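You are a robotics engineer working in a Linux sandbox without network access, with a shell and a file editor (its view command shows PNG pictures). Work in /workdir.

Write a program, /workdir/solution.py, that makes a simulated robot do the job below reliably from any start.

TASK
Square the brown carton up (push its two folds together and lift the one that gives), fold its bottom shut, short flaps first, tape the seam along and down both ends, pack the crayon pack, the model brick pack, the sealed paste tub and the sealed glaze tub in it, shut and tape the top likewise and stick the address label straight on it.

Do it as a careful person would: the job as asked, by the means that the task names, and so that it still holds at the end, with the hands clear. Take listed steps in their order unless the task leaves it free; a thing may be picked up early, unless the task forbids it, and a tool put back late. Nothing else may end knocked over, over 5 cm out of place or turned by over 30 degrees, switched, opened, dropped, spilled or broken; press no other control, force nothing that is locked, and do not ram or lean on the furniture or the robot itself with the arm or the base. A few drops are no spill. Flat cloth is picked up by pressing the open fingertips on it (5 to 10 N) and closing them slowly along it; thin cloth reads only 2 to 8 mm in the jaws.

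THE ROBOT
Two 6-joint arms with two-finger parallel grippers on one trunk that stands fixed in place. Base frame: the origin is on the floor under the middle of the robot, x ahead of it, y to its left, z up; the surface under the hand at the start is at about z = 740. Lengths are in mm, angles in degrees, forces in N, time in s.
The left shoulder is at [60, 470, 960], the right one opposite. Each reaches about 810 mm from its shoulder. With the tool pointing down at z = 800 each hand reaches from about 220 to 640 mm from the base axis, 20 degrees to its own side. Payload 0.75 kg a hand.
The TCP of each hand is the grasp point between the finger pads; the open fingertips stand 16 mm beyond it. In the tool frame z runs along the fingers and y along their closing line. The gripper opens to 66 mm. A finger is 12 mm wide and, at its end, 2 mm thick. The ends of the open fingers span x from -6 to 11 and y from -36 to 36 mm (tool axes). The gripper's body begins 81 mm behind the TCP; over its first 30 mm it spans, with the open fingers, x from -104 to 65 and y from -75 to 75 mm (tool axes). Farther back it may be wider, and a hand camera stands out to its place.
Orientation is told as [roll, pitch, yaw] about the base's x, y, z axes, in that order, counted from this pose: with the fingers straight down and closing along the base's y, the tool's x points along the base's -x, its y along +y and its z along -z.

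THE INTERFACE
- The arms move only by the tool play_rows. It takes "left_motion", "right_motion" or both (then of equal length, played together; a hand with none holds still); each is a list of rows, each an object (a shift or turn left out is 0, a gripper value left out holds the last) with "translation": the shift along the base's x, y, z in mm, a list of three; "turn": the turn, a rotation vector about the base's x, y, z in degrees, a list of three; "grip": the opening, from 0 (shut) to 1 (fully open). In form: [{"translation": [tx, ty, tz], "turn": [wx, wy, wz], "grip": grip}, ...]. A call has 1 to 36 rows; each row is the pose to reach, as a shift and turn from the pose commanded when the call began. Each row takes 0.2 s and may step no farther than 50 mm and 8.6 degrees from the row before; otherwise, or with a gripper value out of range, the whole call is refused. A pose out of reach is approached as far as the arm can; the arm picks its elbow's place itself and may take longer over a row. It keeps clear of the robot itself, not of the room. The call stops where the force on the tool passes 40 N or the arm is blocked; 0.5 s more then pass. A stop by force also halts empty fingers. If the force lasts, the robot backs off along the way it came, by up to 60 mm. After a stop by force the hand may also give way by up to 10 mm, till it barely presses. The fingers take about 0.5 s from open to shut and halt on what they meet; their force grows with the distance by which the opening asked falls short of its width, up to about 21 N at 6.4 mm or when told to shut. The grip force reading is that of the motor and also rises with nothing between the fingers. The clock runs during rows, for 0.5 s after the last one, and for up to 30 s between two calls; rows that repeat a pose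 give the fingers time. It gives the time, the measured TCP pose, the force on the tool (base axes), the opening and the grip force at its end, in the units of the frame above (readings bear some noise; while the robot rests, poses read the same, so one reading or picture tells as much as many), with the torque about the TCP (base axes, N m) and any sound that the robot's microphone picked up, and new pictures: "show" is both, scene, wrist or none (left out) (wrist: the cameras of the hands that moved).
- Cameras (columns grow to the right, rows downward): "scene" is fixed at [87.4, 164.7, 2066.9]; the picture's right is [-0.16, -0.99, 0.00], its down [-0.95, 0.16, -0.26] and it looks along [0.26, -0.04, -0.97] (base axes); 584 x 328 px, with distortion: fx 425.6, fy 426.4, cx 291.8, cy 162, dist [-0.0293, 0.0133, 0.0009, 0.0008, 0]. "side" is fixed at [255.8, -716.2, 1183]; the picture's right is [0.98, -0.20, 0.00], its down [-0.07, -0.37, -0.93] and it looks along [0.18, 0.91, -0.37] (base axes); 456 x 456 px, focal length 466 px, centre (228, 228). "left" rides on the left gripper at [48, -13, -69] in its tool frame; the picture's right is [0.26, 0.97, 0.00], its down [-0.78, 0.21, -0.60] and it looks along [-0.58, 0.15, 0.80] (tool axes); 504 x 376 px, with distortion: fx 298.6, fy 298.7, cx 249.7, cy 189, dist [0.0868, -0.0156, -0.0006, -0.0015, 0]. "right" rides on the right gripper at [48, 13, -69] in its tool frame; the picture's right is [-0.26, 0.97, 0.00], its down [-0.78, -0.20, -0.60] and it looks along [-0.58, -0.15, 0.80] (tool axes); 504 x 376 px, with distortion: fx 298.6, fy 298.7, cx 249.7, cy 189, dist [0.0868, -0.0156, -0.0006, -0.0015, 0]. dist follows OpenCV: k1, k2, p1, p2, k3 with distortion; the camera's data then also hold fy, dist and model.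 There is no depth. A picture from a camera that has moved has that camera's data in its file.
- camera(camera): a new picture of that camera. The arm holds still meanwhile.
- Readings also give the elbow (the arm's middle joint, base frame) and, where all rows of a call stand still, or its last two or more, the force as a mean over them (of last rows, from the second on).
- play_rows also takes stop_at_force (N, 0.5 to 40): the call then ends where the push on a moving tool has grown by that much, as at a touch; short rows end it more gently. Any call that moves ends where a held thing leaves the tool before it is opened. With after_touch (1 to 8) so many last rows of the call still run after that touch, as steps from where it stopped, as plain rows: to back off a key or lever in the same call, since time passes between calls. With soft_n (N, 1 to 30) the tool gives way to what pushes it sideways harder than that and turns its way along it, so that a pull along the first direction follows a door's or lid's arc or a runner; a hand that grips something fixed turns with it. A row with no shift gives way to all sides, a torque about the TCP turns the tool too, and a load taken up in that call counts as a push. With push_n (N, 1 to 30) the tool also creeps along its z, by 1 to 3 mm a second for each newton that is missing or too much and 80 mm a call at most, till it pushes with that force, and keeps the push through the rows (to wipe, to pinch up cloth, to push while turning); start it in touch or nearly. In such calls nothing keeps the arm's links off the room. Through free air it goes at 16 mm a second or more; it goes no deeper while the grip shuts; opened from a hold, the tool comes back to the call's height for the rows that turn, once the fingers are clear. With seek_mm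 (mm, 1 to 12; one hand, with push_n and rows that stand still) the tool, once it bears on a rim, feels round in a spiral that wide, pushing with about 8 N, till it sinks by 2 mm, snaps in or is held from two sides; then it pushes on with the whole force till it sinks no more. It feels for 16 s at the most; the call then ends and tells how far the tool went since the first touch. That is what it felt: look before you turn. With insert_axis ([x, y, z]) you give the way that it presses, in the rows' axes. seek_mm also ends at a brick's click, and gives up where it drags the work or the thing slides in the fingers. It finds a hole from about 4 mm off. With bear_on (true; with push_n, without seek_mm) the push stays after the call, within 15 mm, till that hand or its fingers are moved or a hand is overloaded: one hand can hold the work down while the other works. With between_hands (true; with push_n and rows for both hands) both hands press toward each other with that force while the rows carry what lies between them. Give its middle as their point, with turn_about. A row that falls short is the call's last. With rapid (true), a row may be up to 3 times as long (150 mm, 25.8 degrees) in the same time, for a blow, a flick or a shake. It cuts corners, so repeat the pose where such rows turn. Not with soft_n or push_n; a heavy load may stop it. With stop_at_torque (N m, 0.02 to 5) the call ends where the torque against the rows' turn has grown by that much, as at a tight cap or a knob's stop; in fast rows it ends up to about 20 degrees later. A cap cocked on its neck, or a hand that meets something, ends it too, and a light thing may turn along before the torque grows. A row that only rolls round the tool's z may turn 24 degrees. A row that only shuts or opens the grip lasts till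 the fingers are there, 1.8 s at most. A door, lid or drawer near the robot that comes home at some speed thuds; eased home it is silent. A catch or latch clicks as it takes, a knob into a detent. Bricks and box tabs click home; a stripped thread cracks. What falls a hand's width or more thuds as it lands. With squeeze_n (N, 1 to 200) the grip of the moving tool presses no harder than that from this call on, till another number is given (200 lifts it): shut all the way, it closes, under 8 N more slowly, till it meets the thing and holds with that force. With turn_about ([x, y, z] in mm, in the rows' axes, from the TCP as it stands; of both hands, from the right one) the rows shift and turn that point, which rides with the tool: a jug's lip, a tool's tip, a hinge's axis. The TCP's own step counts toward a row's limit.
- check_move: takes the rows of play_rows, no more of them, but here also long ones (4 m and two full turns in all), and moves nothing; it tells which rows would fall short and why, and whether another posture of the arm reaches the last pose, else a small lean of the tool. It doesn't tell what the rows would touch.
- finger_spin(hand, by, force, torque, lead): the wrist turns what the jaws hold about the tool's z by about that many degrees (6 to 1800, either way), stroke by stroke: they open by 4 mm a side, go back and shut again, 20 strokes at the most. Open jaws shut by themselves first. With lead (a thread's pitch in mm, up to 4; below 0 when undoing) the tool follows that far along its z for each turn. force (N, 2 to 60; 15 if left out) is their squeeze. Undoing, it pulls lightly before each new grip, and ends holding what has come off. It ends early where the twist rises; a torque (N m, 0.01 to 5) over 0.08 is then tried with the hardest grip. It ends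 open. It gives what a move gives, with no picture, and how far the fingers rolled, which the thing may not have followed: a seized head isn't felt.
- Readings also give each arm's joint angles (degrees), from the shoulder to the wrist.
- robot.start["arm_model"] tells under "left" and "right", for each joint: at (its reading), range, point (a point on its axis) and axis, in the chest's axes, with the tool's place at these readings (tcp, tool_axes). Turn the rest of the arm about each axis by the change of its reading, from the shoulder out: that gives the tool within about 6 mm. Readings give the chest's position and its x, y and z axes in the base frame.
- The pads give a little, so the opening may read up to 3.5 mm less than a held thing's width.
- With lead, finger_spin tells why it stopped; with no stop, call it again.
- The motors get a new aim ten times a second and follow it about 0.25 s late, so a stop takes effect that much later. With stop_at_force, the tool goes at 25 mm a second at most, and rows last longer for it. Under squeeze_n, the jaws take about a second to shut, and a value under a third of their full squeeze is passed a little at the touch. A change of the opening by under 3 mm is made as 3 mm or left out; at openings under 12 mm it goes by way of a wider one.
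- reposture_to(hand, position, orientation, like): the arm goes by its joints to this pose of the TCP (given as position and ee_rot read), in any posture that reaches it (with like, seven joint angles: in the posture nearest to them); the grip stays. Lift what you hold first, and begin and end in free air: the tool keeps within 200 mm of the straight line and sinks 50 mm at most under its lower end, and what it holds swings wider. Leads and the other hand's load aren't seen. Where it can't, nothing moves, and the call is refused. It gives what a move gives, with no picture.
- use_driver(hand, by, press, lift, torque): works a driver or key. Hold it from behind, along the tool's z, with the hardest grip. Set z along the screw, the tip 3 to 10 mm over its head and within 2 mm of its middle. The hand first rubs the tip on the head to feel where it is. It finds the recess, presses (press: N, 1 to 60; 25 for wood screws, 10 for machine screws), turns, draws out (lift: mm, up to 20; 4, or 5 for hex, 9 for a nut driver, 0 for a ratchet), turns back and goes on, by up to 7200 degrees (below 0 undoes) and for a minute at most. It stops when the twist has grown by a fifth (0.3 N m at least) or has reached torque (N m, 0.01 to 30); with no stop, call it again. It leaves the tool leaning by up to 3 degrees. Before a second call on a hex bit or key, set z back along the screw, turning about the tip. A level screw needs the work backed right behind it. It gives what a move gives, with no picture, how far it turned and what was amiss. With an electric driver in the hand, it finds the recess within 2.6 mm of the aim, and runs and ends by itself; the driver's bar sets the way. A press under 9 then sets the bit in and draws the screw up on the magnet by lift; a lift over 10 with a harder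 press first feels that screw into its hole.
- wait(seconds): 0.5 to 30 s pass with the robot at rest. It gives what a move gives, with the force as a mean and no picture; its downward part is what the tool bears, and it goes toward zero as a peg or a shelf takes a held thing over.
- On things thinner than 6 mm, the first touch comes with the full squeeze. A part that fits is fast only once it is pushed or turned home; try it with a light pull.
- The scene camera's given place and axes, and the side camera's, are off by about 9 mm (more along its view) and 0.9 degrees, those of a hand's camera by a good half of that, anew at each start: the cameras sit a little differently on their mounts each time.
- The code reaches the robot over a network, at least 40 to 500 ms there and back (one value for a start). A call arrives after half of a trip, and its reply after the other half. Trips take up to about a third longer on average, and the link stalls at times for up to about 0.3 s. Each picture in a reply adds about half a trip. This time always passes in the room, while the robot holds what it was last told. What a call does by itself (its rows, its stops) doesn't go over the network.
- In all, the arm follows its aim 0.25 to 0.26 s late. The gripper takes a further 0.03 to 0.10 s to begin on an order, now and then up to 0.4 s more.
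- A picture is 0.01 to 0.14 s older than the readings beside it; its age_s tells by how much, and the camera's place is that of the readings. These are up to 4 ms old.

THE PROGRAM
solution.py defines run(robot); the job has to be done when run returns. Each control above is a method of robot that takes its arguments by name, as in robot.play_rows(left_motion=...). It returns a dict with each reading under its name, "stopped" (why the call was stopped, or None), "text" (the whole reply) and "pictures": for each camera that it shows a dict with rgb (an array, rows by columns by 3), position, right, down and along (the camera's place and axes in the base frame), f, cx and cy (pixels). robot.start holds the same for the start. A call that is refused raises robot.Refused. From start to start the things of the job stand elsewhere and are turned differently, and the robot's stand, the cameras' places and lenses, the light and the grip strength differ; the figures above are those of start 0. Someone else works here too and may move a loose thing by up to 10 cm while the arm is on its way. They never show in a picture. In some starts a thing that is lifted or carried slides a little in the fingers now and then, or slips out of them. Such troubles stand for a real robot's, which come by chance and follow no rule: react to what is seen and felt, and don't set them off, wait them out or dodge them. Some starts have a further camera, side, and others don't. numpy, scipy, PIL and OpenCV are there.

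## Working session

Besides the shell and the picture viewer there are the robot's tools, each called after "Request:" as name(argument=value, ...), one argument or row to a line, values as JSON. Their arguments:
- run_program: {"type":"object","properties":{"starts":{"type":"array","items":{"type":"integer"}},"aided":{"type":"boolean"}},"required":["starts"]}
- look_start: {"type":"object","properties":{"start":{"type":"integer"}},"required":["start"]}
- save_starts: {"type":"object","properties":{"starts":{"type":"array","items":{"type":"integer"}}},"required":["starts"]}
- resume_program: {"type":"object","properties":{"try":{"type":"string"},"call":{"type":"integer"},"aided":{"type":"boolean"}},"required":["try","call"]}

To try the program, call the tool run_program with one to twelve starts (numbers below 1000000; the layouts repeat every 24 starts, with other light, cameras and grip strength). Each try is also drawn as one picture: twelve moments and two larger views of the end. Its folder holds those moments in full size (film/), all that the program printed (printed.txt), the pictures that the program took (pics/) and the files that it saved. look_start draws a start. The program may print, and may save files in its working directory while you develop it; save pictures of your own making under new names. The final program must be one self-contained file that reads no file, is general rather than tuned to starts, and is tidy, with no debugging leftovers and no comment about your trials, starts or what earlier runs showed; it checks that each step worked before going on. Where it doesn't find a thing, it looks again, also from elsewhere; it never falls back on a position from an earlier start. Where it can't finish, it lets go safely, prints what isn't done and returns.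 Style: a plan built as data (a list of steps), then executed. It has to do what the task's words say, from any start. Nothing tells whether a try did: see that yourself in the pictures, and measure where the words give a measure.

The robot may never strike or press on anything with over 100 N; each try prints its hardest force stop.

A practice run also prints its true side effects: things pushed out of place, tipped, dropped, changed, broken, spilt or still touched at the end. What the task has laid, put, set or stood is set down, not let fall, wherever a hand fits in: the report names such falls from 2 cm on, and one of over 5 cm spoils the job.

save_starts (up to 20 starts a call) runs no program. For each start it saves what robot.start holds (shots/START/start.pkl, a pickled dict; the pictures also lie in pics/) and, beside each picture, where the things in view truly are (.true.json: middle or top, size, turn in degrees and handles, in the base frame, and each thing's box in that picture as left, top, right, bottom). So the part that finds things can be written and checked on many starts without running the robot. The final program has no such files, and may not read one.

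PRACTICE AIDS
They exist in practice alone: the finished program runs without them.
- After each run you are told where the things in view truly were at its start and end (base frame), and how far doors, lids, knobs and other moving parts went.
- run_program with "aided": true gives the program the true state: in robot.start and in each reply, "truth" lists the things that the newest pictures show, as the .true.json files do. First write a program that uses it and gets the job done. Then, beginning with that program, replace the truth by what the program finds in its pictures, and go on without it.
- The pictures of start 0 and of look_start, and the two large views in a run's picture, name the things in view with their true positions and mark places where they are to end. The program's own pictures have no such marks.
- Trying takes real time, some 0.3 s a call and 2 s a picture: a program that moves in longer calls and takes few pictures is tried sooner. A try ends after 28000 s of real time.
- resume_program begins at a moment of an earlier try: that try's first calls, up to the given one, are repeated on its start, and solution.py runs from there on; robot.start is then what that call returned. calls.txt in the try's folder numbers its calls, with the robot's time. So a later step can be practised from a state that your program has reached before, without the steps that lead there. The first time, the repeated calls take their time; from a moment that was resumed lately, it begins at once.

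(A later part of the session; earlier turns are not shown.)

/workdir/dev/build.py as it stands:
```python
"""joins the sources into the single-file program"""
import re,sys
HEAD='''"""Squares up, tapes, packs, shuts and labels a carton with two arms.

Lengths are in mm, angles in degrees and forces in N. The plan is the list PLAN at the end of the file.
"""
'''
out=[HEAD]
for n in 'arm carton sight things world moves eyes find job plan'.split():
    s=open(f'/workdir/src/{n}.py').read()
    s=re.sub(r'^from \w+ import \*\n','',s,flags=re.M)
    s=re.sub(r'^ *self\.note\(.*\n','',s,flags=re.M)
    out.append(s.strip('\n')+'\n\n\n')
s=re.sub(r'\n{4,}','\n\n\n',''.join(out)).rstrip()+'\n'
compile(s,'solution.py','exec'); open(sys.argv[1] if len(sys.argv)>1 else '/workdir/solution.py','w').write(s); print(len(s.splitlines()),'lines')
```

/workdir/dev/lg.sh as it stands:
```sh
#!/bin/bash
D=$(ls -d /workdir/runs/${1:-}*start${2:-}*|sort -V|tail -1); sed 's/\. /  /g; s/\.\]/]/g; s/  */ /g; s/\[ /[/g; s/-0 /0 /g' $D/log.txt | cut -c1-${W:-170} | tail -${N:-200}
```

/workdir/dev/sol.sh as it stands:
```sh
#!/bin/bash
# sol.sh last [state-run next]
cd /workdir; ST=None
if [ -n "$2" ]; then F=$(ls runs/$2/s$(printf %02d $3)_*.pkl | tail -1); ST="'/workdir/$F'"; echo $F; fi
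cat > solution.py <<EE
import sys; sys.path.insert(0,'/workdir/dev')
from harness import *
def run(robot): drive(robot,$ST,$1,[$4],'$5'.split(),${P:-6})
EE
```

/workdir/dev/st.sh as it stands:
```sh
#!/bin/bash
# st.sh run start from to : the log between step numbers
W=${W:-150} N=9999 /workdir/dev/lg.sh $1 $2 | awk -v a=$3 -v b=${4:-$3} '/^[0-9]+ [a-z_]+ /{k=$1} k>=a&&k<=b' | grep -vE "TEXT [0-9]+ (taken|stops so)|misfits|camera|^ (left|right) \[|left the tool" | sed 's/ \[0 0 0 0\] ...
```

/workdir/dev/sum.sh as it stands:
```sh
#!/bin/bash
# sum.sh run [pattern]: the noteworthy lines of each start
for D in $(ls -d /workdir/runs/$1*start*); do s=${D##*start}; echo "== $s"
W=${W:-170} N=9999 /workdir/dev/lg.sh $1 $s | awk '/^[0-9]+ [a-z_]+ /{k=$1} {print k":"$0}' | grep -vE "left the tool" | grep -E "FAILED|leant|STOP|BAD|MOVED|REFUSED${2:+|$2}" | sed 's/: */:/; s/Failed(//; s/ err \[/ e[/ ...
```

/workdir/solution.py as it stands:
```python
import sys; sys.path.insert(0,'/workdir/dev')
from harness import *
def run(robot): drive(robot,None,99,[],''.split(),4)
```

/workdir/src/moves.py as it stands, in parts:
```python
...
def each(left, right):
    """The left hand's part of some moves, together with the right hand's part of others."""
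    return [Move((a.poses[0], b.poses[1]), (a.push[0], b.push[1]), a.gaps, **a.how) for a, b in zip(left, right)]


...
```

Request:
run_program(
  starts=[217,218,219,226],
  aided=true,
)

```text
start 217: the program ran to its end; ended at 2595 s after 1186 calls; force stops 0; side effects: none; picture: runs/108_start217/film.png
truly, at the start (base frame, mm): crayon pack middle [316.0, 389.0, 758.0], turned -98.0 degrees; brown carton inside top [385.0, -38.0, 818.0], turned -85.0 degrees; model brick pack middle [393.0, 288.0, 765.0], turned -98.0 degrees; sealed paste tub middle [408.0, 397.0, 768.0], turned -98.0 degrees; sealed glaze tub middle [302.0, 282.0, 767.0], turned -98.0 degrees; address label middle [521.0, 242.0, 815.0], turned -82.0 degrees; order parts board middle [355.0, 343.0, 744.0], turned -98.0 degrees; label feeder middle [547.0, 246.0, 777.0], turned -82.0 degrees; brown carton left bottom flap middle [342.0, -6.0, 748.0], turned to 0.0 degrees (shut 90.0, open 0.0); brown carton front bottom flap middle [341.0, -42.0, 742.0], turned to 0.0 degrees (shut 90.0, open 0.0); brown carton left wall middle [426.0, 1.0, 748.0], turned to 2.0 degrees (shut 90.0, open 0.0); brown carton back bottom flap middle [353.0, -191.0, 751.0], turned to 0.0 degrees (shut 90.0, open 0.0); brown carton right bottom flap middle [360.0, -226.0, 744.0], turned to -0.0 degrees (shut 90.0, open 0.0); brown carton back wall middle [442.0, -184.0, 751.0], turned to 178.0 degrees (shut 90.0, open 0.0); brown carton left top flap middle [511.0, 8.0, 748.0], turned to 0.0 degrees (shut 90.0, open 0.0); brown carton front top flap middle [518.0, -27.0, 742.0], turned to 0.0 degrees (shut 90.0, open 0.0)
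truly, at the end (base frame, mm): brown carton middle [489.0, -95.0, 792.0], turned -68.0 degrees; crayon pack middle [394.0, -78.0, 757.0], turned 111.0 degrees; brown carton inside top [418.0, -124.0, 748.0], turned -68.0 degrees; model brick pack middle [457.0, -134.0, 763.0], turned -156.0 degrees; sealed paste tub middle [386.0, -163.0, 766.0], turned 119.0 degrees; sealed glaze tub middle [454.0, -84.0, 765.0], turned -50.0 degrees; address label middle [385.0, -141.0, 845.0], turned -158.0 degrees; order parts board middle [355.0, 343.0, 744.0], turned -98.0 degrees; red tape gun middle [424.0, -373.0, 769.0], turned 9.0 degrees; brown carton right top flap middle [445.0, -196.0, 838.0], turned to 91.9 degrees (shut 90.0, open 0.0); brown carton back top flap middle [384.0, -144.0, 843.0], turned to 89.9 degrees (shut 90.0, open 0.0); brown carton right wall middle [461.0, -230.0, 792.0], turned to 87.7 degrees (shut 90.0, open 0.0); brown carton back wall middle [349.0, -158.0, 792.0], turned to 92.3 degrees (shut 90.0, open 0.0); folded t-shirt middle [420.0, -663.0, 771.0], turned -89.0 degrees; folded t-shirt middle [429.0, -658.0, 750.0], turned -91.0 degrees; brown carton right bottom flap middle [445.0, -196.0, 745.0], turned to 89.7 degrees (shut 90.0, open 0.0)
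truly, parts that move: brown carton left bottom flap turns from 90 (shut) to 0 (open) degrees: 0 at the start, -0.1 to 154.4 on the way, 89.7 at the end; brown carton front bottom flap turns from 90 (shut) to 0 (open) degrees: 0 at the start, -0.6 to 90.4 on the way, 90 at the end; brown carton left wall turns from 90 (shut) to 0 (open) degrees: 2 at the start, 2 to 135 on the way, 87.7 at the end; brown carton back bottom flap turns from 90 (shut) to 0 (open) degrees: 0 at the start, -3.2 to 90.4 on the way, 90 at the end; brown carton right bottom flap turns from 90 (shut) to 0 (open) degrees: -0 at the start, -0 to 156.5 on the way, 89.7 at the end; brown carton back wall turns from 90 (shut) to 0 (open) degrees: 178 at the start, 45 to 178 on the way, 92.3 at the end; brown carton left top flap turns from 90 (shut) to 0 (open) degrees: 0 at the start, 0 to 150.5 on the way, 89.9 at the end; brown carton front top flap turns from 90 (shut) to 0 (open) degrees: 0 at the start, -114.8 to 90.4 on the way, 90.2 at the end
fetch_gun: stopped in row 16 (right hand): the held thing left the tool; the commanded pose is now the measured one
The carton is packed, taped and labelled.

start 218: the program ran to its end; ended at 2190 s after 1089 calls; force stops 0; side effects: none; picture: runs/108_start218/film.png
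truly, at the start (base frame, mm): brown carton middle [494.0, -51.0, 742.0], turned -80.0 degrees; crayon pack middle [432.0, 306.0, 758.0], turned -98.0 degrees; brown carton inside top [450.0, -59.0, 818.0], turned -80.0 degrees; model brick pack middle [509.0, 204.0, 765.0], turned -98.0 degrees; sealed paste tub middle [524.0, 313.0, 768.0], turned -98.0 degrees; sealed glaze tub middle [417.0, 199.0, 767.0], turned -98.0 degrees; address label middle [633.0, 278.0, 815.0], turned -81.0 degrees; order parts board middle [471.0, 260.0, 744.0], turned -98.0 degrees; brown carton left bottom flap middle [404.0, -31.0, 748.0], turned to 0.0 degrees (shut 90.0, open 0.0); brown carton front bottom flap middle [406.0, -66.0, 742.0], turned to 0.0 degrees (shut 90.0, open 0.0); brown carton left wall middle [488.0, -17.0, 748.0], turned to 2.0 degrees (shut 90.0, open 0.0); brown carton back bottom flap middle [432.0, -214.0, 751.0], turned to 0.0 degrees (shut 90.0, open 0.0); label feeder middle [658.0, 282.0, 777.0], turned -81.0 degrees; brown carton right bottom flap middle [441.0, -248.0, 744.0], turned to -0.0 degrees (shut 90.0, open 0.0); brown carton left top flap middle [571.0, -2.0, 748.0], turned to 0.0 degrees (shut 90.0, open 0.0); brown carton back wall middle [519.0, -199.0, 751.0], turned to 178.0 degrees (shut 90.0, open 0.0)
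truly, at the end (base frame, mm): brown carton middle [492.0, -96.0, 792.0], turned -68.0 degrees; crayon pack middle [398.0, -80.0, 757.0], turned 110.0 degrees; brown carton inside top [421.0, -125.0, 748.0], turned -68.0 degrees; model brick pack middle [464.0, -133.0, 763.0], turned 24.0 degrees; sealed paste tub middle [391.0, -163.0, 766.0], turned 119.0 degrees; sealed glaze tub middle [456.0, -83.0, 765.0], turned 103.0 degrees; address label middle [386.0, -143.0, 845.0], turned -158.0 degrees; brown carton right top flap middle [449.0, -197.0, 833.0], turned to 99.0 degrees (shut 90.0, open 0.0); brown carton back top flap middle [388.0, -145.0, 843.0], turned to 90.1 degrees (shut 90.0, open 0.0); brown carton right wall middle [465.0, -231.0, 792.0], turned to 87.7 degrees (shut 90.0, open 0.0); brown carton back wall middle [352.0, -159.0, 792.0], turned to 92.3 degrees (shut 90.0, open 0.0); order parts board middle [471.0, 260.0, 744.0], turned -98.0 degrees; red tape gun middle [544.0, -432.0, 769.0], turned -6.0 degrees; brown carton right bottom flap middle [449.0, -196.0, 745.0], turned to 89.7 degrees (shut 90.0, open 0.0); brown carton front top flap middle [457.0, -110.0, 843.0], turned to 90.3 degrees (shut 90.0, open 0.0); folded t-shirt middle [520.0, -663.0, 771.0], turned -89.0 degrees
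truly, parts that move: brown carton left bottom flap turns from 90 (shut) to 0 (open) degrees: 0 at the start, -0.1 to 151.9 on the way, 89.7 at the end; brown carton front bottom flap turns from 90 (shut) to 0 (open) degrees: 0 at the start, -7.4 to 90.4 on the way, 90 at the end; brown carton left wall turns from 90 (shut) to 0 (open) degrees: 2 at the start, 2 to 135 on the way, 87.7 at the end; brown carton back bottom flap turns from 90 (shut) to 0 (open) degrees: 0 at the start, -4.1 to 90.5 on the way, 90 at the end; brown carton right bottom flap turns from 90 (shut) to 0 (open) degrees: -0 at the start, -0 to 160.4 on the way, 89.7 at the end; brown carton left top flap turns from 90 (shut) to 0 (open) degrees: 0 at the start, 0 to 156.3 on the way, 93.7 at the end; brown carton back wall turns from 90 (shut) to 0 (open) degrees: 178 at the start, 45 to 178 on the way, 92.3 at the end; brown carton front top flap turns from 90 (shut) to 0 (open) degrees: 0 at the start, -116.9 to 90.5 on the way, 90.3 at the end
The carton is packed, taped and labelled.

start 219: the program ran to its end; ended at 2336 s after 1065 calls; force stops 0; side effects: none; picture: runs/108_start219/film.png
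truly, at the start (base frame, mm): brown carton middle [500.0, -33.0, 742.0], turned -86.0 degrees; crayon pack middle [404.0, 273.0, 758.0], turned -92.0 degrees; brown carton inside top [456.0, -36.0, 818.0], turned -86.0 degrees; model brick pack middle [491.0, 180.0, 765.0], turned -92.0 degrees; sealed paste tub middle [494.0, 290.0, 768.0], turned -92.0 degrees; sealed glaze tub middle [400.0, 165.0, 767.0], turned -92.0 degrees; address label middle [628.0, 316.0, 815.0], turned -110.0 degrees; order parts board middle [448.0, 232.0, 744.0], turned -92.0 degrees; brown carton left bottom flap middle [413.0, -4.0, 748.0], turned to 0.0 degrees (shut 90.0, open 0.0); brown carton front bottom flap middle [412.0, -39.0, 742.0], turned to 0.0 degrees (shut 90.0, open 0.0); brown carton back bottom flap middle [423.0, -189.0, 751.0], turned to 0.0 degrees (shut 90.0, open 0.0); brown carton left wall middle [498.0, 2.0, 748.0], turned to 2.0 degrees (shut 90.0, open 0.0); brown carton right bottom flap middle [429.0, -224.0, 744.0], turned to -0.0 degrees (shut 90.0, open 0.0); label feeder middle [653.0, 307.0, 777.0], turned -110.0 degrees; brown carton back wall middle [511.0, -182.0, 751.0], turned to 178.0 degrees (shut 90.0, open 0.0); brown carton left top flap middle [582.0, 8.0, 748.0], turned to 0.0 degrees (shut 90.0, open 0.0)
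truly, at the end (base frame, mm): brown carton middle [491.0, -94.0, 792.0], turned -68.0 degrees; crayon pack middle [397.0, -77.0, 757.0], turned 110.0 degrees; brown carton inside top [420.0, -123.0, 748.0], turned -68.0 degrees; model brick pack middle [463.0, -132.0, 763.0], turned 24.0 degrees; sealed paste tub middle [389.0, -160.0, 766.0], turned 125.0 degrees; sealed glaze tub middle [456.0, -80.0, 765.0], turned 92.0 degrees; address label middle [392.0, -142.0, 845.0], turned -157.0 degrees; brown carton right top flap middle [448.0, -194.0, 836.0], turned to 94.0 degrees (shut 90.0, open 0.0); red tape gun middle [501.0, -406.0, 769.0], turned 8.0 degrees; brown carton back top flap middle [387.0, -142.0, 843.0], turned to 90.0 degrees (shut 90.0, open 0.0); brown carton right wall middle [463.0, -229.0, 792.0], turned to 87.8 degrees (shut 90.0, open 0.0); brown carton back wall middle [351.0, -157.0, 792.0], turned to 92.2 degrees (shut 90.0, open 0.0); order parts board middle [447.0, 232.0, 744.0], turned -92.0 degrees; brown carton right bottom flap middle [448.0, -194.0, 745.0], turned to 89.7 degrees (shut 90.0, open 0.0); brown carton front top flap middle [456.0, -108.0, 843.0], turned to 90.4 degrees (shut 90.0, open 0.0); folded t-shirt middle [520.0, -663.0, 771.0], turned -89.0 degrees
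truly, parts that move: brown carton left bottom flap turns from 90 (shut) to 0 (open) degrees: 0 at the start, 0 to 156.8 on the way, 89.7 at the end; brown carton front bottom flap turns from 90 (shut) to 0 (open) degrees: 0 at the start, -0.4 to 90.5 on the way, 90 at the end; brown carton back bottom flap turns from 90 (shut) to 0 (open) degrees: 0 at the start, -3.3 to 90.6 on the way, 90 at the end; brown carton left wall turns from 90 (shut) to 0 (open) degrees: 2 at the start, 2 to 135 on the way, 87.8 at the end; brown carton right bottom flap turns from 90 (shut) to 0 (open) degrees: -0 at the start, -0.1 to 163.6 on the way, 89.7 at the end; brown carton back wall turns from 90 (shut) to 0 (open) degrees: 178 at the start, 45 to 178 on the way, 92.2 at the end; brown carton left top flap turns from 90 (shut) to 0 (open) degrees: 0 at the start, 0 to 160.5 on the way, 96.8 at the end; brown carton front top flap turns from 90 (shut) to 0 (open) degrees: 0 at the start, -114.4 to 90.6 on the way, 90.4 at the end
The carton is packed, taped and labelled.

start 226: the program ran to its end; ended at 2527 s after 1172 calls; force stops 0; side effects: none; picture: runs/108_start226/film.png
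truly, at the start (base frame, mm): brown carton middle [499.0, -20.0, 742.0], turned -82.0 degrees; crayon pack middle [422.0, 174.0, 758.0], turned 0.0 degrees; brown carton inside top [454.0, -26.0, 818.0], turned -82.0 degrees; model brick pack middle [512.0, 263.0, 765.0], turned 0.0 degrees; sealed paste tub middle [402.0, 264.0, 768.0], turned 0.0 degrees; sealed glaze tub middle [530.0, 173.0, 767.0], turned 0.0 degrees; address label middle [624.0, 297.0, 815.0], turned -92.0 degrees; order parts board middle [462.0, 218.0, 744.0], turned 0.0 degrees; label feeder middle [650.0, 297.0, 777.0], turned -92.0 degrees; brown carton back bottom flap middle [431.0, -180.0, 751.0], turned to 0.0 degrees (shut 90.0, open 0.0); brown carton front bottom flap middle [411.0, -32.0, 742.0], turned to 0.0 degrees (shut 90.0, open 0.0); brown carton left bottom flap middle [410.0, 3.0, 748.0], turned to 0.0 degrees (shut 90.0, open 0.0); brown carton right bottom flap middle [440.0, -215.0, 744.0], turned to -0.0 degrees (shut 90.0, open 0.0); brown carton back wall middle [519.0, -168.0, 751.0], turned to 178.0 degrees (shut 90.0, open 0.0); brown carton left wall middle [494.0, 15.0, 748.0], turned to 2.0 degrees (shut 90.0, open 0.0); brown carton back top flap middle [607.0, -156.0, 751.0], turned to 0.0 degrees (shut 90.0, open 0.0)
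truly, at the end (base frame, mm): brown carton middle [483.0, -91.0, 792.0], turned -67.0 degrees; crayon pack middle [387.0, -72.0, 757.0], turned -68.0 degrees; brown carton inside top [412.0, -121.0, 748.0], turned -67.0 degrees; model brick pack middle [452.0, -129.0, 763.0], turned 25.0 degrees; sealed paste tub middle [382.0, -160.0, 766.0], turned -141.0 degrees; sealed glaze tub middle [443.0, -82.0, 765.0], turned 154.0 degrees; address label middle [379.0, -140.0, 845.0], turned -157.0 degrees; brown carton right top flap middle [441.0, -193.0, 834.0], turned to 97.6 degrees (shut 90.0, open 0.0); brown carton back top flap middle [379.0, -142.0, 843.0], turned to 90.1 degrees (shut 90.0, open 0.0); red tape gun middle [484.0, -350.0, 769.0], turned 1.0 degrees; brown carton right wall middle [457.0, -227.0, 792.0], turned to 87.6 degrees (shut 90.0, open 0.0); brown carton back wall middle [344.0, -157.0, 792.0], turned to 92.4 degrees (shut 90.0, open 0.0); brown carton right bottom flap middle [441.0, -193.0, 745.0], turned to 89.7 degrees (shut 90.0, open 0.0); brown carton front top flap middle [447.0, -106.0, 843.0], turned to 90.3 degrees (shut 90.0, open 0.0); order parts board middle [462.0, 218.0, 744.0], turned 0.0 degrees; brown carton back bottom flap middle [379.0, -142.0, 742.0], turned to 90.0 degrees (shut 90.0, open 0.0)
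truly, parts that move: brown carton back bottom flap turns from 90 (shut) to 0 (open) degrees: 0 at the start, -3.2 to 90.6 on the way, 90 at the end; brown carton front bottom flap turns from 90 (shut) to 0 (open) degrees: 0 at the start, -0.5 to 90.4 on the way, 90 at the end; brown carton left bottom flap turns from 90 (shut) to 0 (open) degrees: 0 at the start, 0 to 155.3 on the way, 89.7 at the end; brown carton right bottom flap turns from 90 (shut) to 0 (open) degrees: -0 at the start, -0 to 164.6 on the way, 89.7 at the end; brown carton back wall turns from 90 (shut) to 0 (open) degrees: 178 at the start, 45 to 178 on the way, 92.4 at the end; brown carton left wall turns from 90 (shut) to 0 (open) degrees: 2 at the start, 2 to 135 on the way, 87.6 at the end; brown carton back top flap turns from 90 (shut) to 0 (open) degrees: 0 at the start, -114 to 90.5 on the way, 90.1 at the end; brown carton front top flap turns from 90 (shut) to 0 (open) degrees: 0 at the start, -112.8 to 90.5 on the way, 90.3 at the end
pack: stopped in row 5 (left hand): the held thing left the tool; the commanded pose is now the measured one
pack: stopped in row 7 (left hand): the held thing left the tool; the commanded pose is now the measured one
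The carton is packed, taped and labelled.
```

```bash
cd /workdir; dev/sum.sh 108; grep -hE "^(1|16|36) " runs/108_*/log.txt
```

```text
== 217
== 218
== 219
== 226
1 survey @73 216MB 12s
16 turn_over @455 216MB 79s
36 park @1182 216MB 162s
1 survey @72 217MB 12s
16 turn_over @432 217MB 74s
36 park @1085 217MB 156s
1 survey @75 214MB 12s
16 turn_over @413 220MB 77s
36 park @1061 220MB 146s
1 survey @74 215MB 12s
16 turn_over @430 216MB 70s
36 park @1168 220MB 180s
```

```bash
cd /workdir; sed -i 's/| grep -vE "left the tool" |/| grep -vE "STOP.*left the tool" |/' dev/sum.sh; sed -i 's/ \\\[|left the tool"/ \\[|STOP.*left the tool"/' dev/st.sh; cat dev/st.sh | tail -1; grep -B6 -A16 FAILED runs/108_start217/log.txt | cut -c1-140; grep -B6 -A14 FAILED runs/108_start226/log.txt | cut -c1-130 | grep -v carton\ 0
```

```text
W=${W:-150} N=9999 /workdir/dev/lg.sh $1 $2 | awk -v a=$3 -v b=${4:-$3} '/^[0-9]+ [a-z_]+ /{k=$1} k>=a&&k<=b' | grep -vE "TEXT [0-9]+ (taken|stops so)|misfits|camera|^ (left|right) \[|STOP.*left the tool" | sed 's/ \[0 0 0 0\]$//; s/\[0 0 0\] //; s/ err \[[^]]*\]/ e/'
27 fold_long_flaps @878 216MB 137s
    carton 0912r [ 420. -130.  792.] 112 open 87 [90. 90. 91. 89.] share 0.70/512  err [-0.2 -0.6  0.3 -0.1  0.  -0. ] -1 [91. 92. 90. 90.]
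28 fetch_gun @914 216MB 138s
    find tape gun 920 [ 571. -402.  769.] err [1.3 1.1 0.  0.3]
    confirm tape gun 926 [ 570. -402.  769.] err [0.5 0.9 0.  0.6]
    STOP 930 stopped in row 16 (right hand): the held thing left the tool; the commanded pose is now the measured one
FAILED @932 Stopped('stopped in row 16 (right hand): the held thing left the tool; the commanded pose is now the measured one') fetch_gun:34
None recover @933 216MB 140s
    find tape gun 947 [ 574. -410.  769.] err [1.7 0.4 0.  0. ]
    carton 0950l [ 419. -128.  792.] 112 open 88 [89. 93. 44. 43.] share 0.72/628  err [ 0.  -0.1  0.3 -0.   0.  -0.1] 0 [89. 92. 44. 44.]
26 bring_to_work @954 216MB 144s
27 fold_long_flaps @954 216MB 151s
    carton 0986r [ 420. -128.  792.] 112 open 87 [90. 90. 92. 90.] share 0.71/528  err [ 0.  -0.8  0.1 -0.1 -0.   0. ] -1 [91. 92. 90. 90.]
28 fetch_gun @988 216MB 153s
    find tape gun 994 [ 575. -410.  769.] err [ 1.8  0.1  0.  -0. ]
    confirm tape gun 1001 [ 574. -410.  769.] err [ 1.1 -0.   0.   0.3]
29 tape @1007 216MB 155s
    camera [ 0.   0.4 -0.8] [-0.1 -0.1 -0.2]
    grip 1010 pitch -0.5 roll 1.3 [ 2.6 -0.9  1.9] share 0.62/47 err [-2.1 -1.5  1. ] [-2.1 -2.1  1.5]
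    camera [-0.1  0.4 -0.8] [-0.1  0.  -0.3]
    grip 1014 pitch -0.7 roll -0.4 [2.2 0.1 0.4] share 0.68/61 err [-1.4  0.2  1.2] [-1.8 -0.8  1. ]
     1020 heard: rip
     1024 heard: rip
18 pack crayon pack @528 216MB 84s
    find crayon pack 534 [427. 170. 758.] err [-0.4 -1.1  0.  -0.5]
    packing 4.81 [0. 9. 0.] [17.2  0.  25.5] [ 55.    5.  -45.7] 180.0
    confirm crayon pack 540 [426. 170. 758.] err [-1.2 -1.7  0.   0.1]
    STOP 546 stopped in row 5 (left hand): the held thing left the tool; the commanded pose is now the measured one
FAILED @548 Stopped('stopped in row 5 (left hand): the held thing left the tool; the commanded pose is now the measured one') pack
None recover @549 216MB 86s
18 pack crayon pack @563 216MB 89s
    in carton 569 None [ 166. -101.  -34.] 0
    find crayon pack 575 [430. 170. 758.] err [-1.   0.1  0.   0. ]
    packing 4.81 [0. 9. 0.] [17.2  0.  25.5] [ 55.    5.  -45.7] 180.0
    confirm crayon pack 581 [430. 168. 758.] err [-1.7 -1.4  0.   0.5]
    hold 586 46.7 [ 0.  2. -0.] 0
    hold 593 46.7 [-1.  0. -0.] 17
    in carton 613 [ 56.   3. -36.] [ 58.   3. -35.] 0
19 pack model brick pack @613 216MB 94s
    find model brick pack 619 [518. 260. 765.] err [-1.4 -0.   0.  -0.2]
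    packing 6.83 [  0. -24.   0.] [ 0.1  0.  36.6] [-25.  -31.  -45.7] -90.0
--
    in carton 654 [-21. -34. -29.] [-22. -33. -29.] 6
20 pack paste tub @654 216MB 98s
    find paste tub 660 [409. 262. 768.] err [-1.6 -0.5  0.   0.1]
    packing 11.7 [ 0. -9.  0.] [ 1.8  0.  42.4] [-25.   41.  -45.7] 105.0
    confirm paste tub 665 [408. 260. 768.] err [-2.5 -2.3  0.  -0.2]
    STOP 671 stopped in row 7 (left hand): the held thing left the tool; the commanded pose is now the measured one
FAILED @673 Stopped('stopped in row 7 (left hand): the held thing left the tool; the commanded pose is now the measured one') pack
None recover @674 216MB 99s
20 pack paste tub @686 216MB 101s
    in carton 692 None [276. -88. -24.] 0
    find paste tub 698 [409. 277. 768.] err [-1.3 -0.4  0.  -0.3]
    packing 11.7 [ 0. -9.  0.] [ 1.8  0.  42.4] [-25.   41.  -45.7] 105.0
    confirm paste tub 703 [409. 276. 768.] err [-1.9 -2.   0.  -0.3]
    hold 708 50.6 [ 2.  0. -2.] 0
    hold 713 50.6 [ 2. -1. -2.] 0
    in carton 732 [-22.  41. -26.] [-23.  42. -26.] 6
21 pack glaze tub @732 216MB 104s
    find glaze tub 738 [540. 167. 759.] err [ 4.5 -2.  -8.   0.2]
    packing 7.54 [  0. -24.   0.] [ 0.1  0.  41.6] [ 32.  -47.  -45.7] -60.0
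```

```bash
cd /workdir; python3 dev/build.py; cp solution.py tmp/fallback1.py; git init -q . 2>/dev/null; printf 'runs\nshots\npics\n__pycache__\n*.png\n' > .gitignore; git add -A >/dev/null 2>&1; git -c user.name=a -c user.email=a@b commit -qm "first single-file build" 2>&1 | tail -1
```

```text
2261 lines
bash: line 453: git: command not found
```

Request:
run_program(
  starts=[228,229,230],
  aided=false,
)

```text
start 228: the program ran to its end; ended at 2439 s after 1077 calls; force stops 0; side effects: none; picture: runs/109_start228/film.png
truly, at the start (base frame, mm): brown carton middle [446.0, -30.0, 742.0], turned -75.0 degrees; crayon pack middle [318.0, 276.0, 758.0], turned -92.0 degrees; brown carton inside top [403.0, -41.0, 818.0], turned -75.0 degrees; model brick pack middle [405.0, 183.0, 765.0], turned -92.0 degrees; sealed paste tub middle [408.0, 293.0, 768.0], turned -92.0 degrees; sealed glaze tub middle [315.0, 168.0, 767.0], turned -92.0 degrees; address label middle [575.0, 241.0, 815.0], turned -121.0 degrees; order parts board middle [362.0, 234.0, 744.0], turned -92.0 degrees; label feeder middle [597.0, 227.0, 777.0], turned -121.0 degrees; brown carton left bottom flap middle [355.0, -17.0, 748.0], turned to 0.0 degrees (shut 90.0, open 0.0); brown carton front bottom flap middle [360.0, -52.0, 742.0], turned to 0.0 degrees (shut 90.0, open 0.0); brown carton left wall middle [437.0, 4.0, 748.0], turned to 2.0 degrees (shut 90.0, open 0.0); brown carton back bottom flap middle [398.0, -197.0, 751.0], turned to 0.0 degrees (shut 90.0, open 0.0); brown carton back wall middle [484.0, -175.0, 751.0], turned to 178.0 degrees (shut 90.0, open 0.0); brown carton left top flap middle [519.0, 26.0, 748.0], turned to 0.0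 degrees (shut 90.0, open 0.0); brown carton front top flap middle [532.0, -7.0, 742.0], turned to 0.0 degrees (shut 90.0, open 0.0)
truly, at the end (base frame, mm): brown carton middle [487.0, -95.0, 792.0], turned -68.0 degrees; crayon pack middle [393.0, -81.0, 757.0], turned 113.0 degrees; brown carton inside top [416.0, -124.0, 748.0], turned -68.0 degrees; model brick pack middle [454.0, -135.0, 763.0], turned 23.0 degrees; sealed paste tub middle [388.0, -161.0, 766.0], turned 124.0 degrees; sealed glaze tub middle [453.0, -84.0, 765.0], turned 92.0 degrees; address label middle [384.0, -143.0, 845.0], turned -157.0 degrees; brown carton right top flap middle [444.0, -196.0, 835.0], turned to 96.7 degrees (shut 90.0, open 0.0); brown carton back top flap middle [382.0, -144.0, 843.0], turned to 90.0 degrees (shut 90.0, open 0.0); brown carton right wall middle [460.0, -230.0, 792.0], turned to 87.9 degrees (shut 90.0, open 0.0); order parts board middle [362.0, 234.0, 744.0], turned -92.0 degrees; brown carton back wall middle [347.0, -159.0, 792.0], turned to 92.1 degrees (shut 90.0, open 0.0); red tape gun middle [508.0, -343.0, 769.0], turned -10.0 degrees; folded t-shirt middle [470.0, -663.0, 771.0], turned -89.0 degrees; brown carton front top flap middle [452.0, -110.0, 843.0], turned to 90.4 degrees (shut 90.0, open 0.0); folded t-shirt middle [478.0, -658.0, 750.0], turned -91.0 degrees
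truly, parts that move: brown carton left bottom flap turns from 90 (shut) to 0 (open) degrees: 0 at the start, 0 to 157.3 on the way, 89.7 at the end; brown carton front bottom flap turns from 90 (shut) to 0 (open) degrees: 0 at the start, -0.5 to 90.5 on the way, 90 at the end; brown carton left wall turns from 90 (shut) to 0 (open) degrees: 2 at the start, 2 to 135 on the way, 87.9 at the end; brown carton back bottom flap turns from 90 (shut) to 0 (open) degrees: 0 at the start, -3.9 to 90.5 on the way, 90 at the end; brown carton back wall turns from 90 (shut) to 0 (open) degrees: 178 at the start, 45 to 178 on the way, 92.1 at the end; brown carton left top flap turns from 90 (shut) to 0 (open) degrees: 0 at the start, -1 to 158.1 on the way, 95.4 at the end; brown carton front top flap turns from 90 (shut) to 0 (open) degrees: 0 at the start, -119.9 to 90.6 on the way, 90.4 at the end; brown carton back top flap turns from 90 (shut) to 0 (open) degrees: 0 at the start, -115 to 90.5 on the way, 90 at the end
The carton is packed, taped and labelled.

start 229: the program ran to its end; ended at 1490 s after 670 calls; force stops 4, the hardest at 47 N; side effects: none; picture: runs/109_start229/film.png
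truly, at the start (base frame, mm): crayon pack middle [298.0, 272.0, 758.0], turned -89.0 degrees; brown carton inside top [304.0, -44.0, 818.0], turned -65.0 degrees; model brick pack middle [389.0, 183.0, 765.0], turned -89.0 degrees; sealed paste tub middle [388.0, 293.0, 768.0], turned -89.0 degrees; sealed glaze tub middle [300.0, 164.0, 767.0], turned -89.0 degrees; address label middle [494.0, 231.0, 815.0], turned -96.0 degrees; brown carton left wall middle [330.0, 7.0, 748.0], turned to 2.0 degrees (shut 90.0, open 0.0); order parts board middle [344.0, 232.0, 744.0], turned -89.0 degrees; brown carton left bottom flap middle [253.0, -29.0, 748.0], turned to 0.0 degrees (shut 90.0, open 0.0); brown carton front bottom flap middle [264.0, -62.0, 742.0], turned to 0.0 degrees (shut 90.0, open 0.0); brown carton left top flap middle [407.0, 42.0, 748.0], turned to 0.0 degrees (shut 90.0, open 0.0); brown carton back wall middle [408.0, -161.0, 751.0], turned to 178.0 degrees (shut 90.0, open 0.0); brown carton front top flap middle [426.0, 12.0, 742.0], turned to 0.0 degrees (shut 90.0, open 0.0); label feeder middle [520.0, 228.0, 777.0], turned -96.0 degrees; brown carton back bottom flap middle [327.0, -198.0, 751.0], turned to 0.0 degrees (shut 90.0, open 0.0); brown carton back top flap middle [488.0, -124.0, 751.0], turned to 0.0 degrees (shut 90.0, open 0.0)
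truly, at the end (base frame, mm): brown carton middle [403.0, -2.0, 895.0], turned -86.0 degrees; crayon pack middle [298.0, 272.0, 758.0], turned -89.0 degrees; brown carton inside top [447.0, 1.0, 819.0], turned -86.0 degrees; model brick pack middle [389.0, 183.0, 765.0], turned -89.0 degrees; sealed paste tub middle [388.0, 293.0, 768.0], turned -89.0 degrees; sealed glaze tub middle [300.0, 164.0, 767.0], turned -89.0 degrees; address label middle [494.0, 231.0, 815.0], turned -96.0 degrees; red tape gun middle [454.0, -405.0, 769.0], turned 11.0 degrees; order parts board middle [344.0, 232.0, 744.0], turned -89.0 degrees; folded t-shirt middle [420.0, -663.0, 771.0], turned -89.0 degrees; brown carton right top flap middle [326.0, -122.0, 819.0], turned to 1.3 degrees (shut 90.0, open 0.0); folded t-shirt middle [429.0, -658.0, 750.0], turned -91.0 degrees; brown carton left top flap middle [311.0, 100.0, 818.0], turned to 1.3 degrees (shut 90.0, open 0.0); brown carton right wall middle [411.0, -116.0, 819.0], turned to 87.7 degrees (shut 90.0, open 0.0); brown carton left wall middle [395.0, 107.0, 818.0], turned to 87.7 degrees (shut 90.0, open 0.0); label feeder middle [520.0, 228.0, 777.0], turned -96.0 degrees
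truly, parts that move: brown carton left wall turns from 90 (shut) to 0 (open) degrees: 2 at the start, 2 to 135 on the way, 87.7 at the end; brown carton left bottom flap turns from 90 (shut) to 0 (open) degrees: 0 at the start, -0.1 to 152.6 on the way, 89.7 at the end; brown carton front bottom flap turns from 90 (shut) to 0 (open) degrees: 0 at the start, -1.4 to 90.4 on the way, 90 at the end; brown carton left top flap turns from 90 (shut) to 0 (open) degrees: 0 at the start, -0.2 to 6.3 on the way, 1.3 at the end; brown carton back wall turns from 90 (shut) to 0 (open) degrees: 178 at the start, 45 to 178 on the way, 92.3 at the end; brown carton front top flap turns from 90 (shut) to 0 (open) degrees: 0 at the start, 0 to 2.5 on the way, 0.8 at the end; brown carton back bottom flap turns from 90 (shut) to 0 (open) degrees: 0 at the start, -3.1 to 90.5 on the way, 89.8 at the end; brown carton back top flap turns from 90 (shut) to 0 (open) degrees: 0 at the start, -0.6 to 1.2 on the way, 1.2 at the end
turn_over: stopped in row 3 (left hand): the force on the tool passed its limit at 46 N (the readings are from after the stop); the commanded pose is now the measured one
recover: no free way for the right arm
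turn_over: stopped in row 3 (left hand): the force on the tool passed its limit at 44 N (the readings are from after the stop); the commanded pose is now the measured one
turn_over: stopped in row 3 (left hand): the force on the tool passed its limit at 44 N (the readings are from after the stop); the commanded pose is now the measured one
turn_over: stopped in row 3 (left hand): the force on the tool passed its limit at 47 N (the readings are from after the stop); the commanded pose is now the measured one
Not done: turn the carton over; pack the crayon pack; pack the model brick pack; pack the paste tub; pack the glaze tub; fold the short top flaps; shut and tape the top; leave the tape gun in its place; stick the label on; get the label straight; clear the hands

start 230: the program ran to its end; ended at 2198 s after 1105 calls; force stops 0; side effects: none; picture: runs/109_start230/film.png
truly, at the start (base frame, mm): brown carton middle [424.0, -43.0, 742.0], turned -83.0 degrees; crayon pack middle [298.0, 387.0, 758.0], turned -101.0 degrees; brown carton inside top [380.0, -49.0, 818.0], turned -83.0 degrees; model brick pack middle [368.0, 281.0, 765.0], turned -101.0 degrees; sealed paste tub middle [390.0, 388.0, 768.0], turned -101.0 degrees; sealed glaze tub middle [277.0, 281.0, 767.0], turned -101.0 degrees; address label middle [497.0, 281.0, 815.0], turned -101.0 degrees; order parts board middle [334.0, 339.0, 744.0], turned -101.0 degrees; label feeder middle [522.0, 277.0, 777.0], turned -101.0 degrees; brown carton left bottom flap middle [335.0, -19.0, 748.0], turned to 0.0 degrees (shut 90.0, open 0.0); brown carton front bottom flap middle [336.0, -54.0, 742.0], turned to 0.0 degrees (shut 90.0, open 0.0); brown carton left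 wall middle [420.0, -8.0, 748.0], turned to 2.0 degrees (shut 90.0, open 0.0); brown carton back bottom flap middle [355.0, -203.0, 751.0], turned to 0.0 degrees (shut 90.0, open 0.0); brown carton right bottom flap middle [363.0, -237.0, 744.0], turned to -0.0 degrees (shut 90.0, open 0.0); brown carton back wall middle [443.0, -192.0, 751.0], turned to 178.0 degrees (shut 90.0, open 0.0); brown carton left top flap middle [504.0, 3.0, 748.0], turned to 0.0 degrees (shut 90.0, open 0.0)
truly, at the end (base frame, mm): brown carton middle [483.0, -98.0, 792.0], turned -69.0 degrees; crayon pack middle [389.0, -79.0, 757.0], turned 110.0 degrees; brown carton inside top [411.0, -125.0, 748.0], turned -69.0 degrees; model brick pack middle [451.0, -135.0, 763.0], turned -157.0 degrees; sealed paste tub middle [381.0, -162.0, 765.0], turned 114.0 degrees; sealed glaze tub middle [443.0, -89.0, 765.0], turned -55.0 degrees; address label middle [379.0, -142.0, 845.0], turned -159.0 degrees; order parts board middle [334.0, 338.0, 744.0], turned -101.0 degrees; red tape gun middle [423.0, -407.0, 769.0], turned -4.0 degrees; brown carton right top flap middle [437.0, -197.0, 835.0], turned to 95.5 degrees (shut 90.0, open 0.0); brown carton right wall middle [452.0, -232.0, 792.0], turned to 87.8 degrees (shut 90.0, open 0.0); brown carton back top flap middle [377.0, -144.0, 843.0], turned to 90.1 degrees (shut 90.0, open 0.0); brown carton back wall middle [342.0, -158.0, 792.0], turned to 92.2 degrees (shut 90.0, open 0.0); folded t-shirt middle [420.0, -663.0, 771.0], turned -89.0 degrees; label feeder middle [522.0, 277.0, 777.0], turned -101.0 degrees; folded t-shirt middle [428.0, -658.0, 750.0], turned -91.0 degrees
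truly, parts that move: brown carton left bottom flap turns from 90 (shut) to 0 (open) degrees: 0 at the start, -0.1 to 152.7 on the way, 89.7 at the end; brown carton front bottom flap turns from 90 (shut) to 0 (open) degrees: 0 at the start, -7.6 to 90.4 on the way, 90 at the end; brown carton left wall turns from 90 (shut) to 0 (open) degrees: 2 at the start, 2 to 135 on the way, 87.8 at the end; brown carton back bottom flap turns from 90 (shut) to 0 (open) degrees: 0 at the start, -3.8 to 90.5 on the way, 90 at the end; brown carton right bottom flap turns from 90 (shut) to 0 (open) degrees: -0 at the start, -0 to 164.8 on the way, 89.7 at the end; brown carton back wall turns from 90 (shut) to 0 (open) degrees: 178 at the start, 45 to 178 on the way, 92.2 at the end; brown carton left top flap turns from 90 (shut) to 0 (open) degrees: 0 at the start, 0 to 158.4 on the way, 95.1 at the end; brown carton front top flap turns from 90 (shut) to 0 (open) degrees: 0 at the start, -114.8 to 90.5 on the way, 90.3 at the end
The carton is packed, taped and labelled.
```

View /workdir/runs/109_start229/film.png

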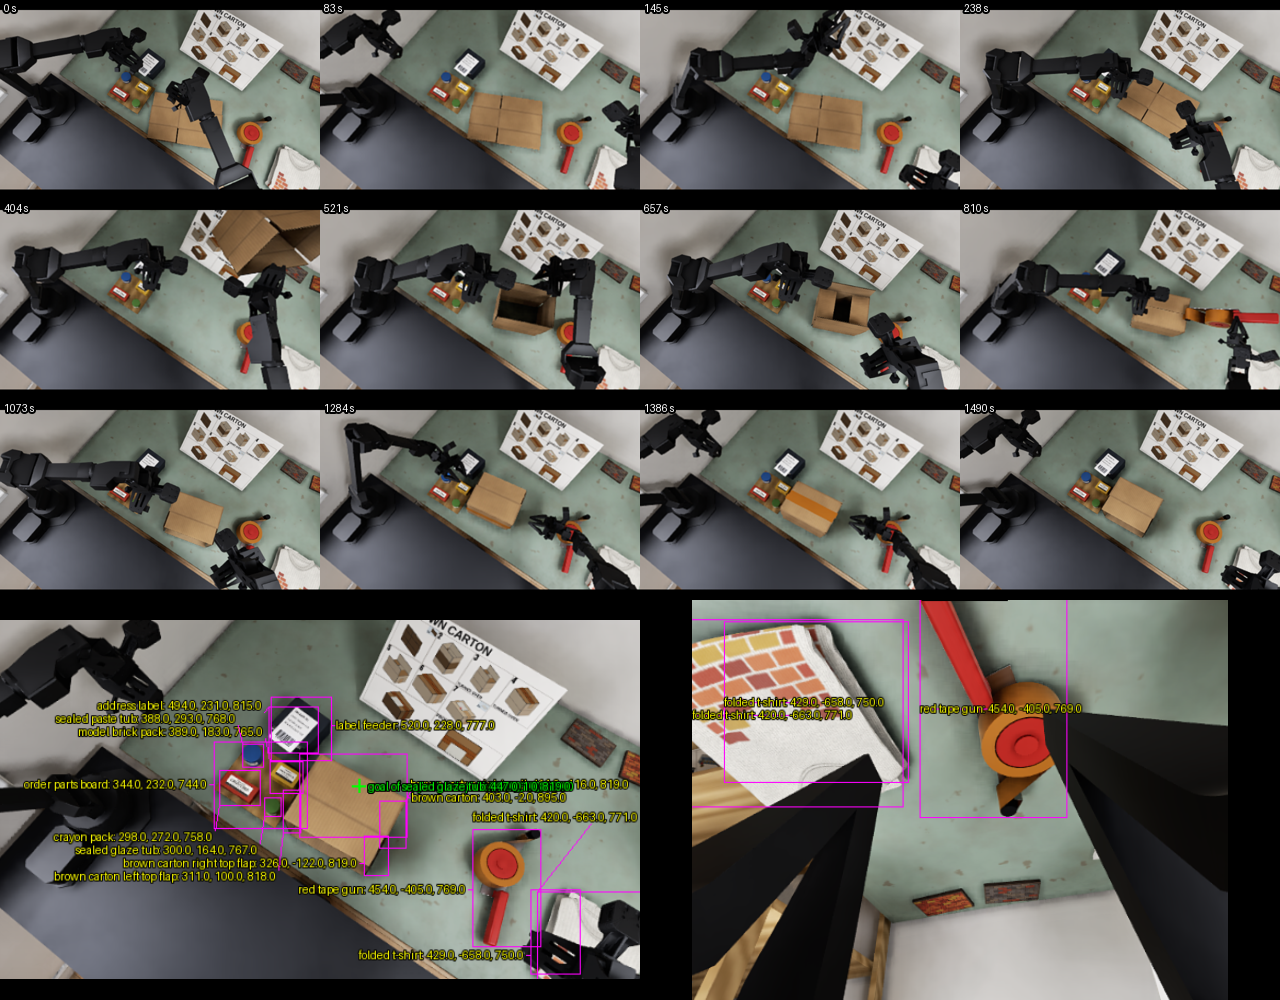

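```bash
cd /workdir; cp solution.py tmp/fallback1.py; P=0 dev/sol.sh 16 "" "" 16
```

```text
(no output)
```

```bash
cd /workdir; P=2 dev/sol.sh 99 "" "" 16
```

```text
(no output)
```

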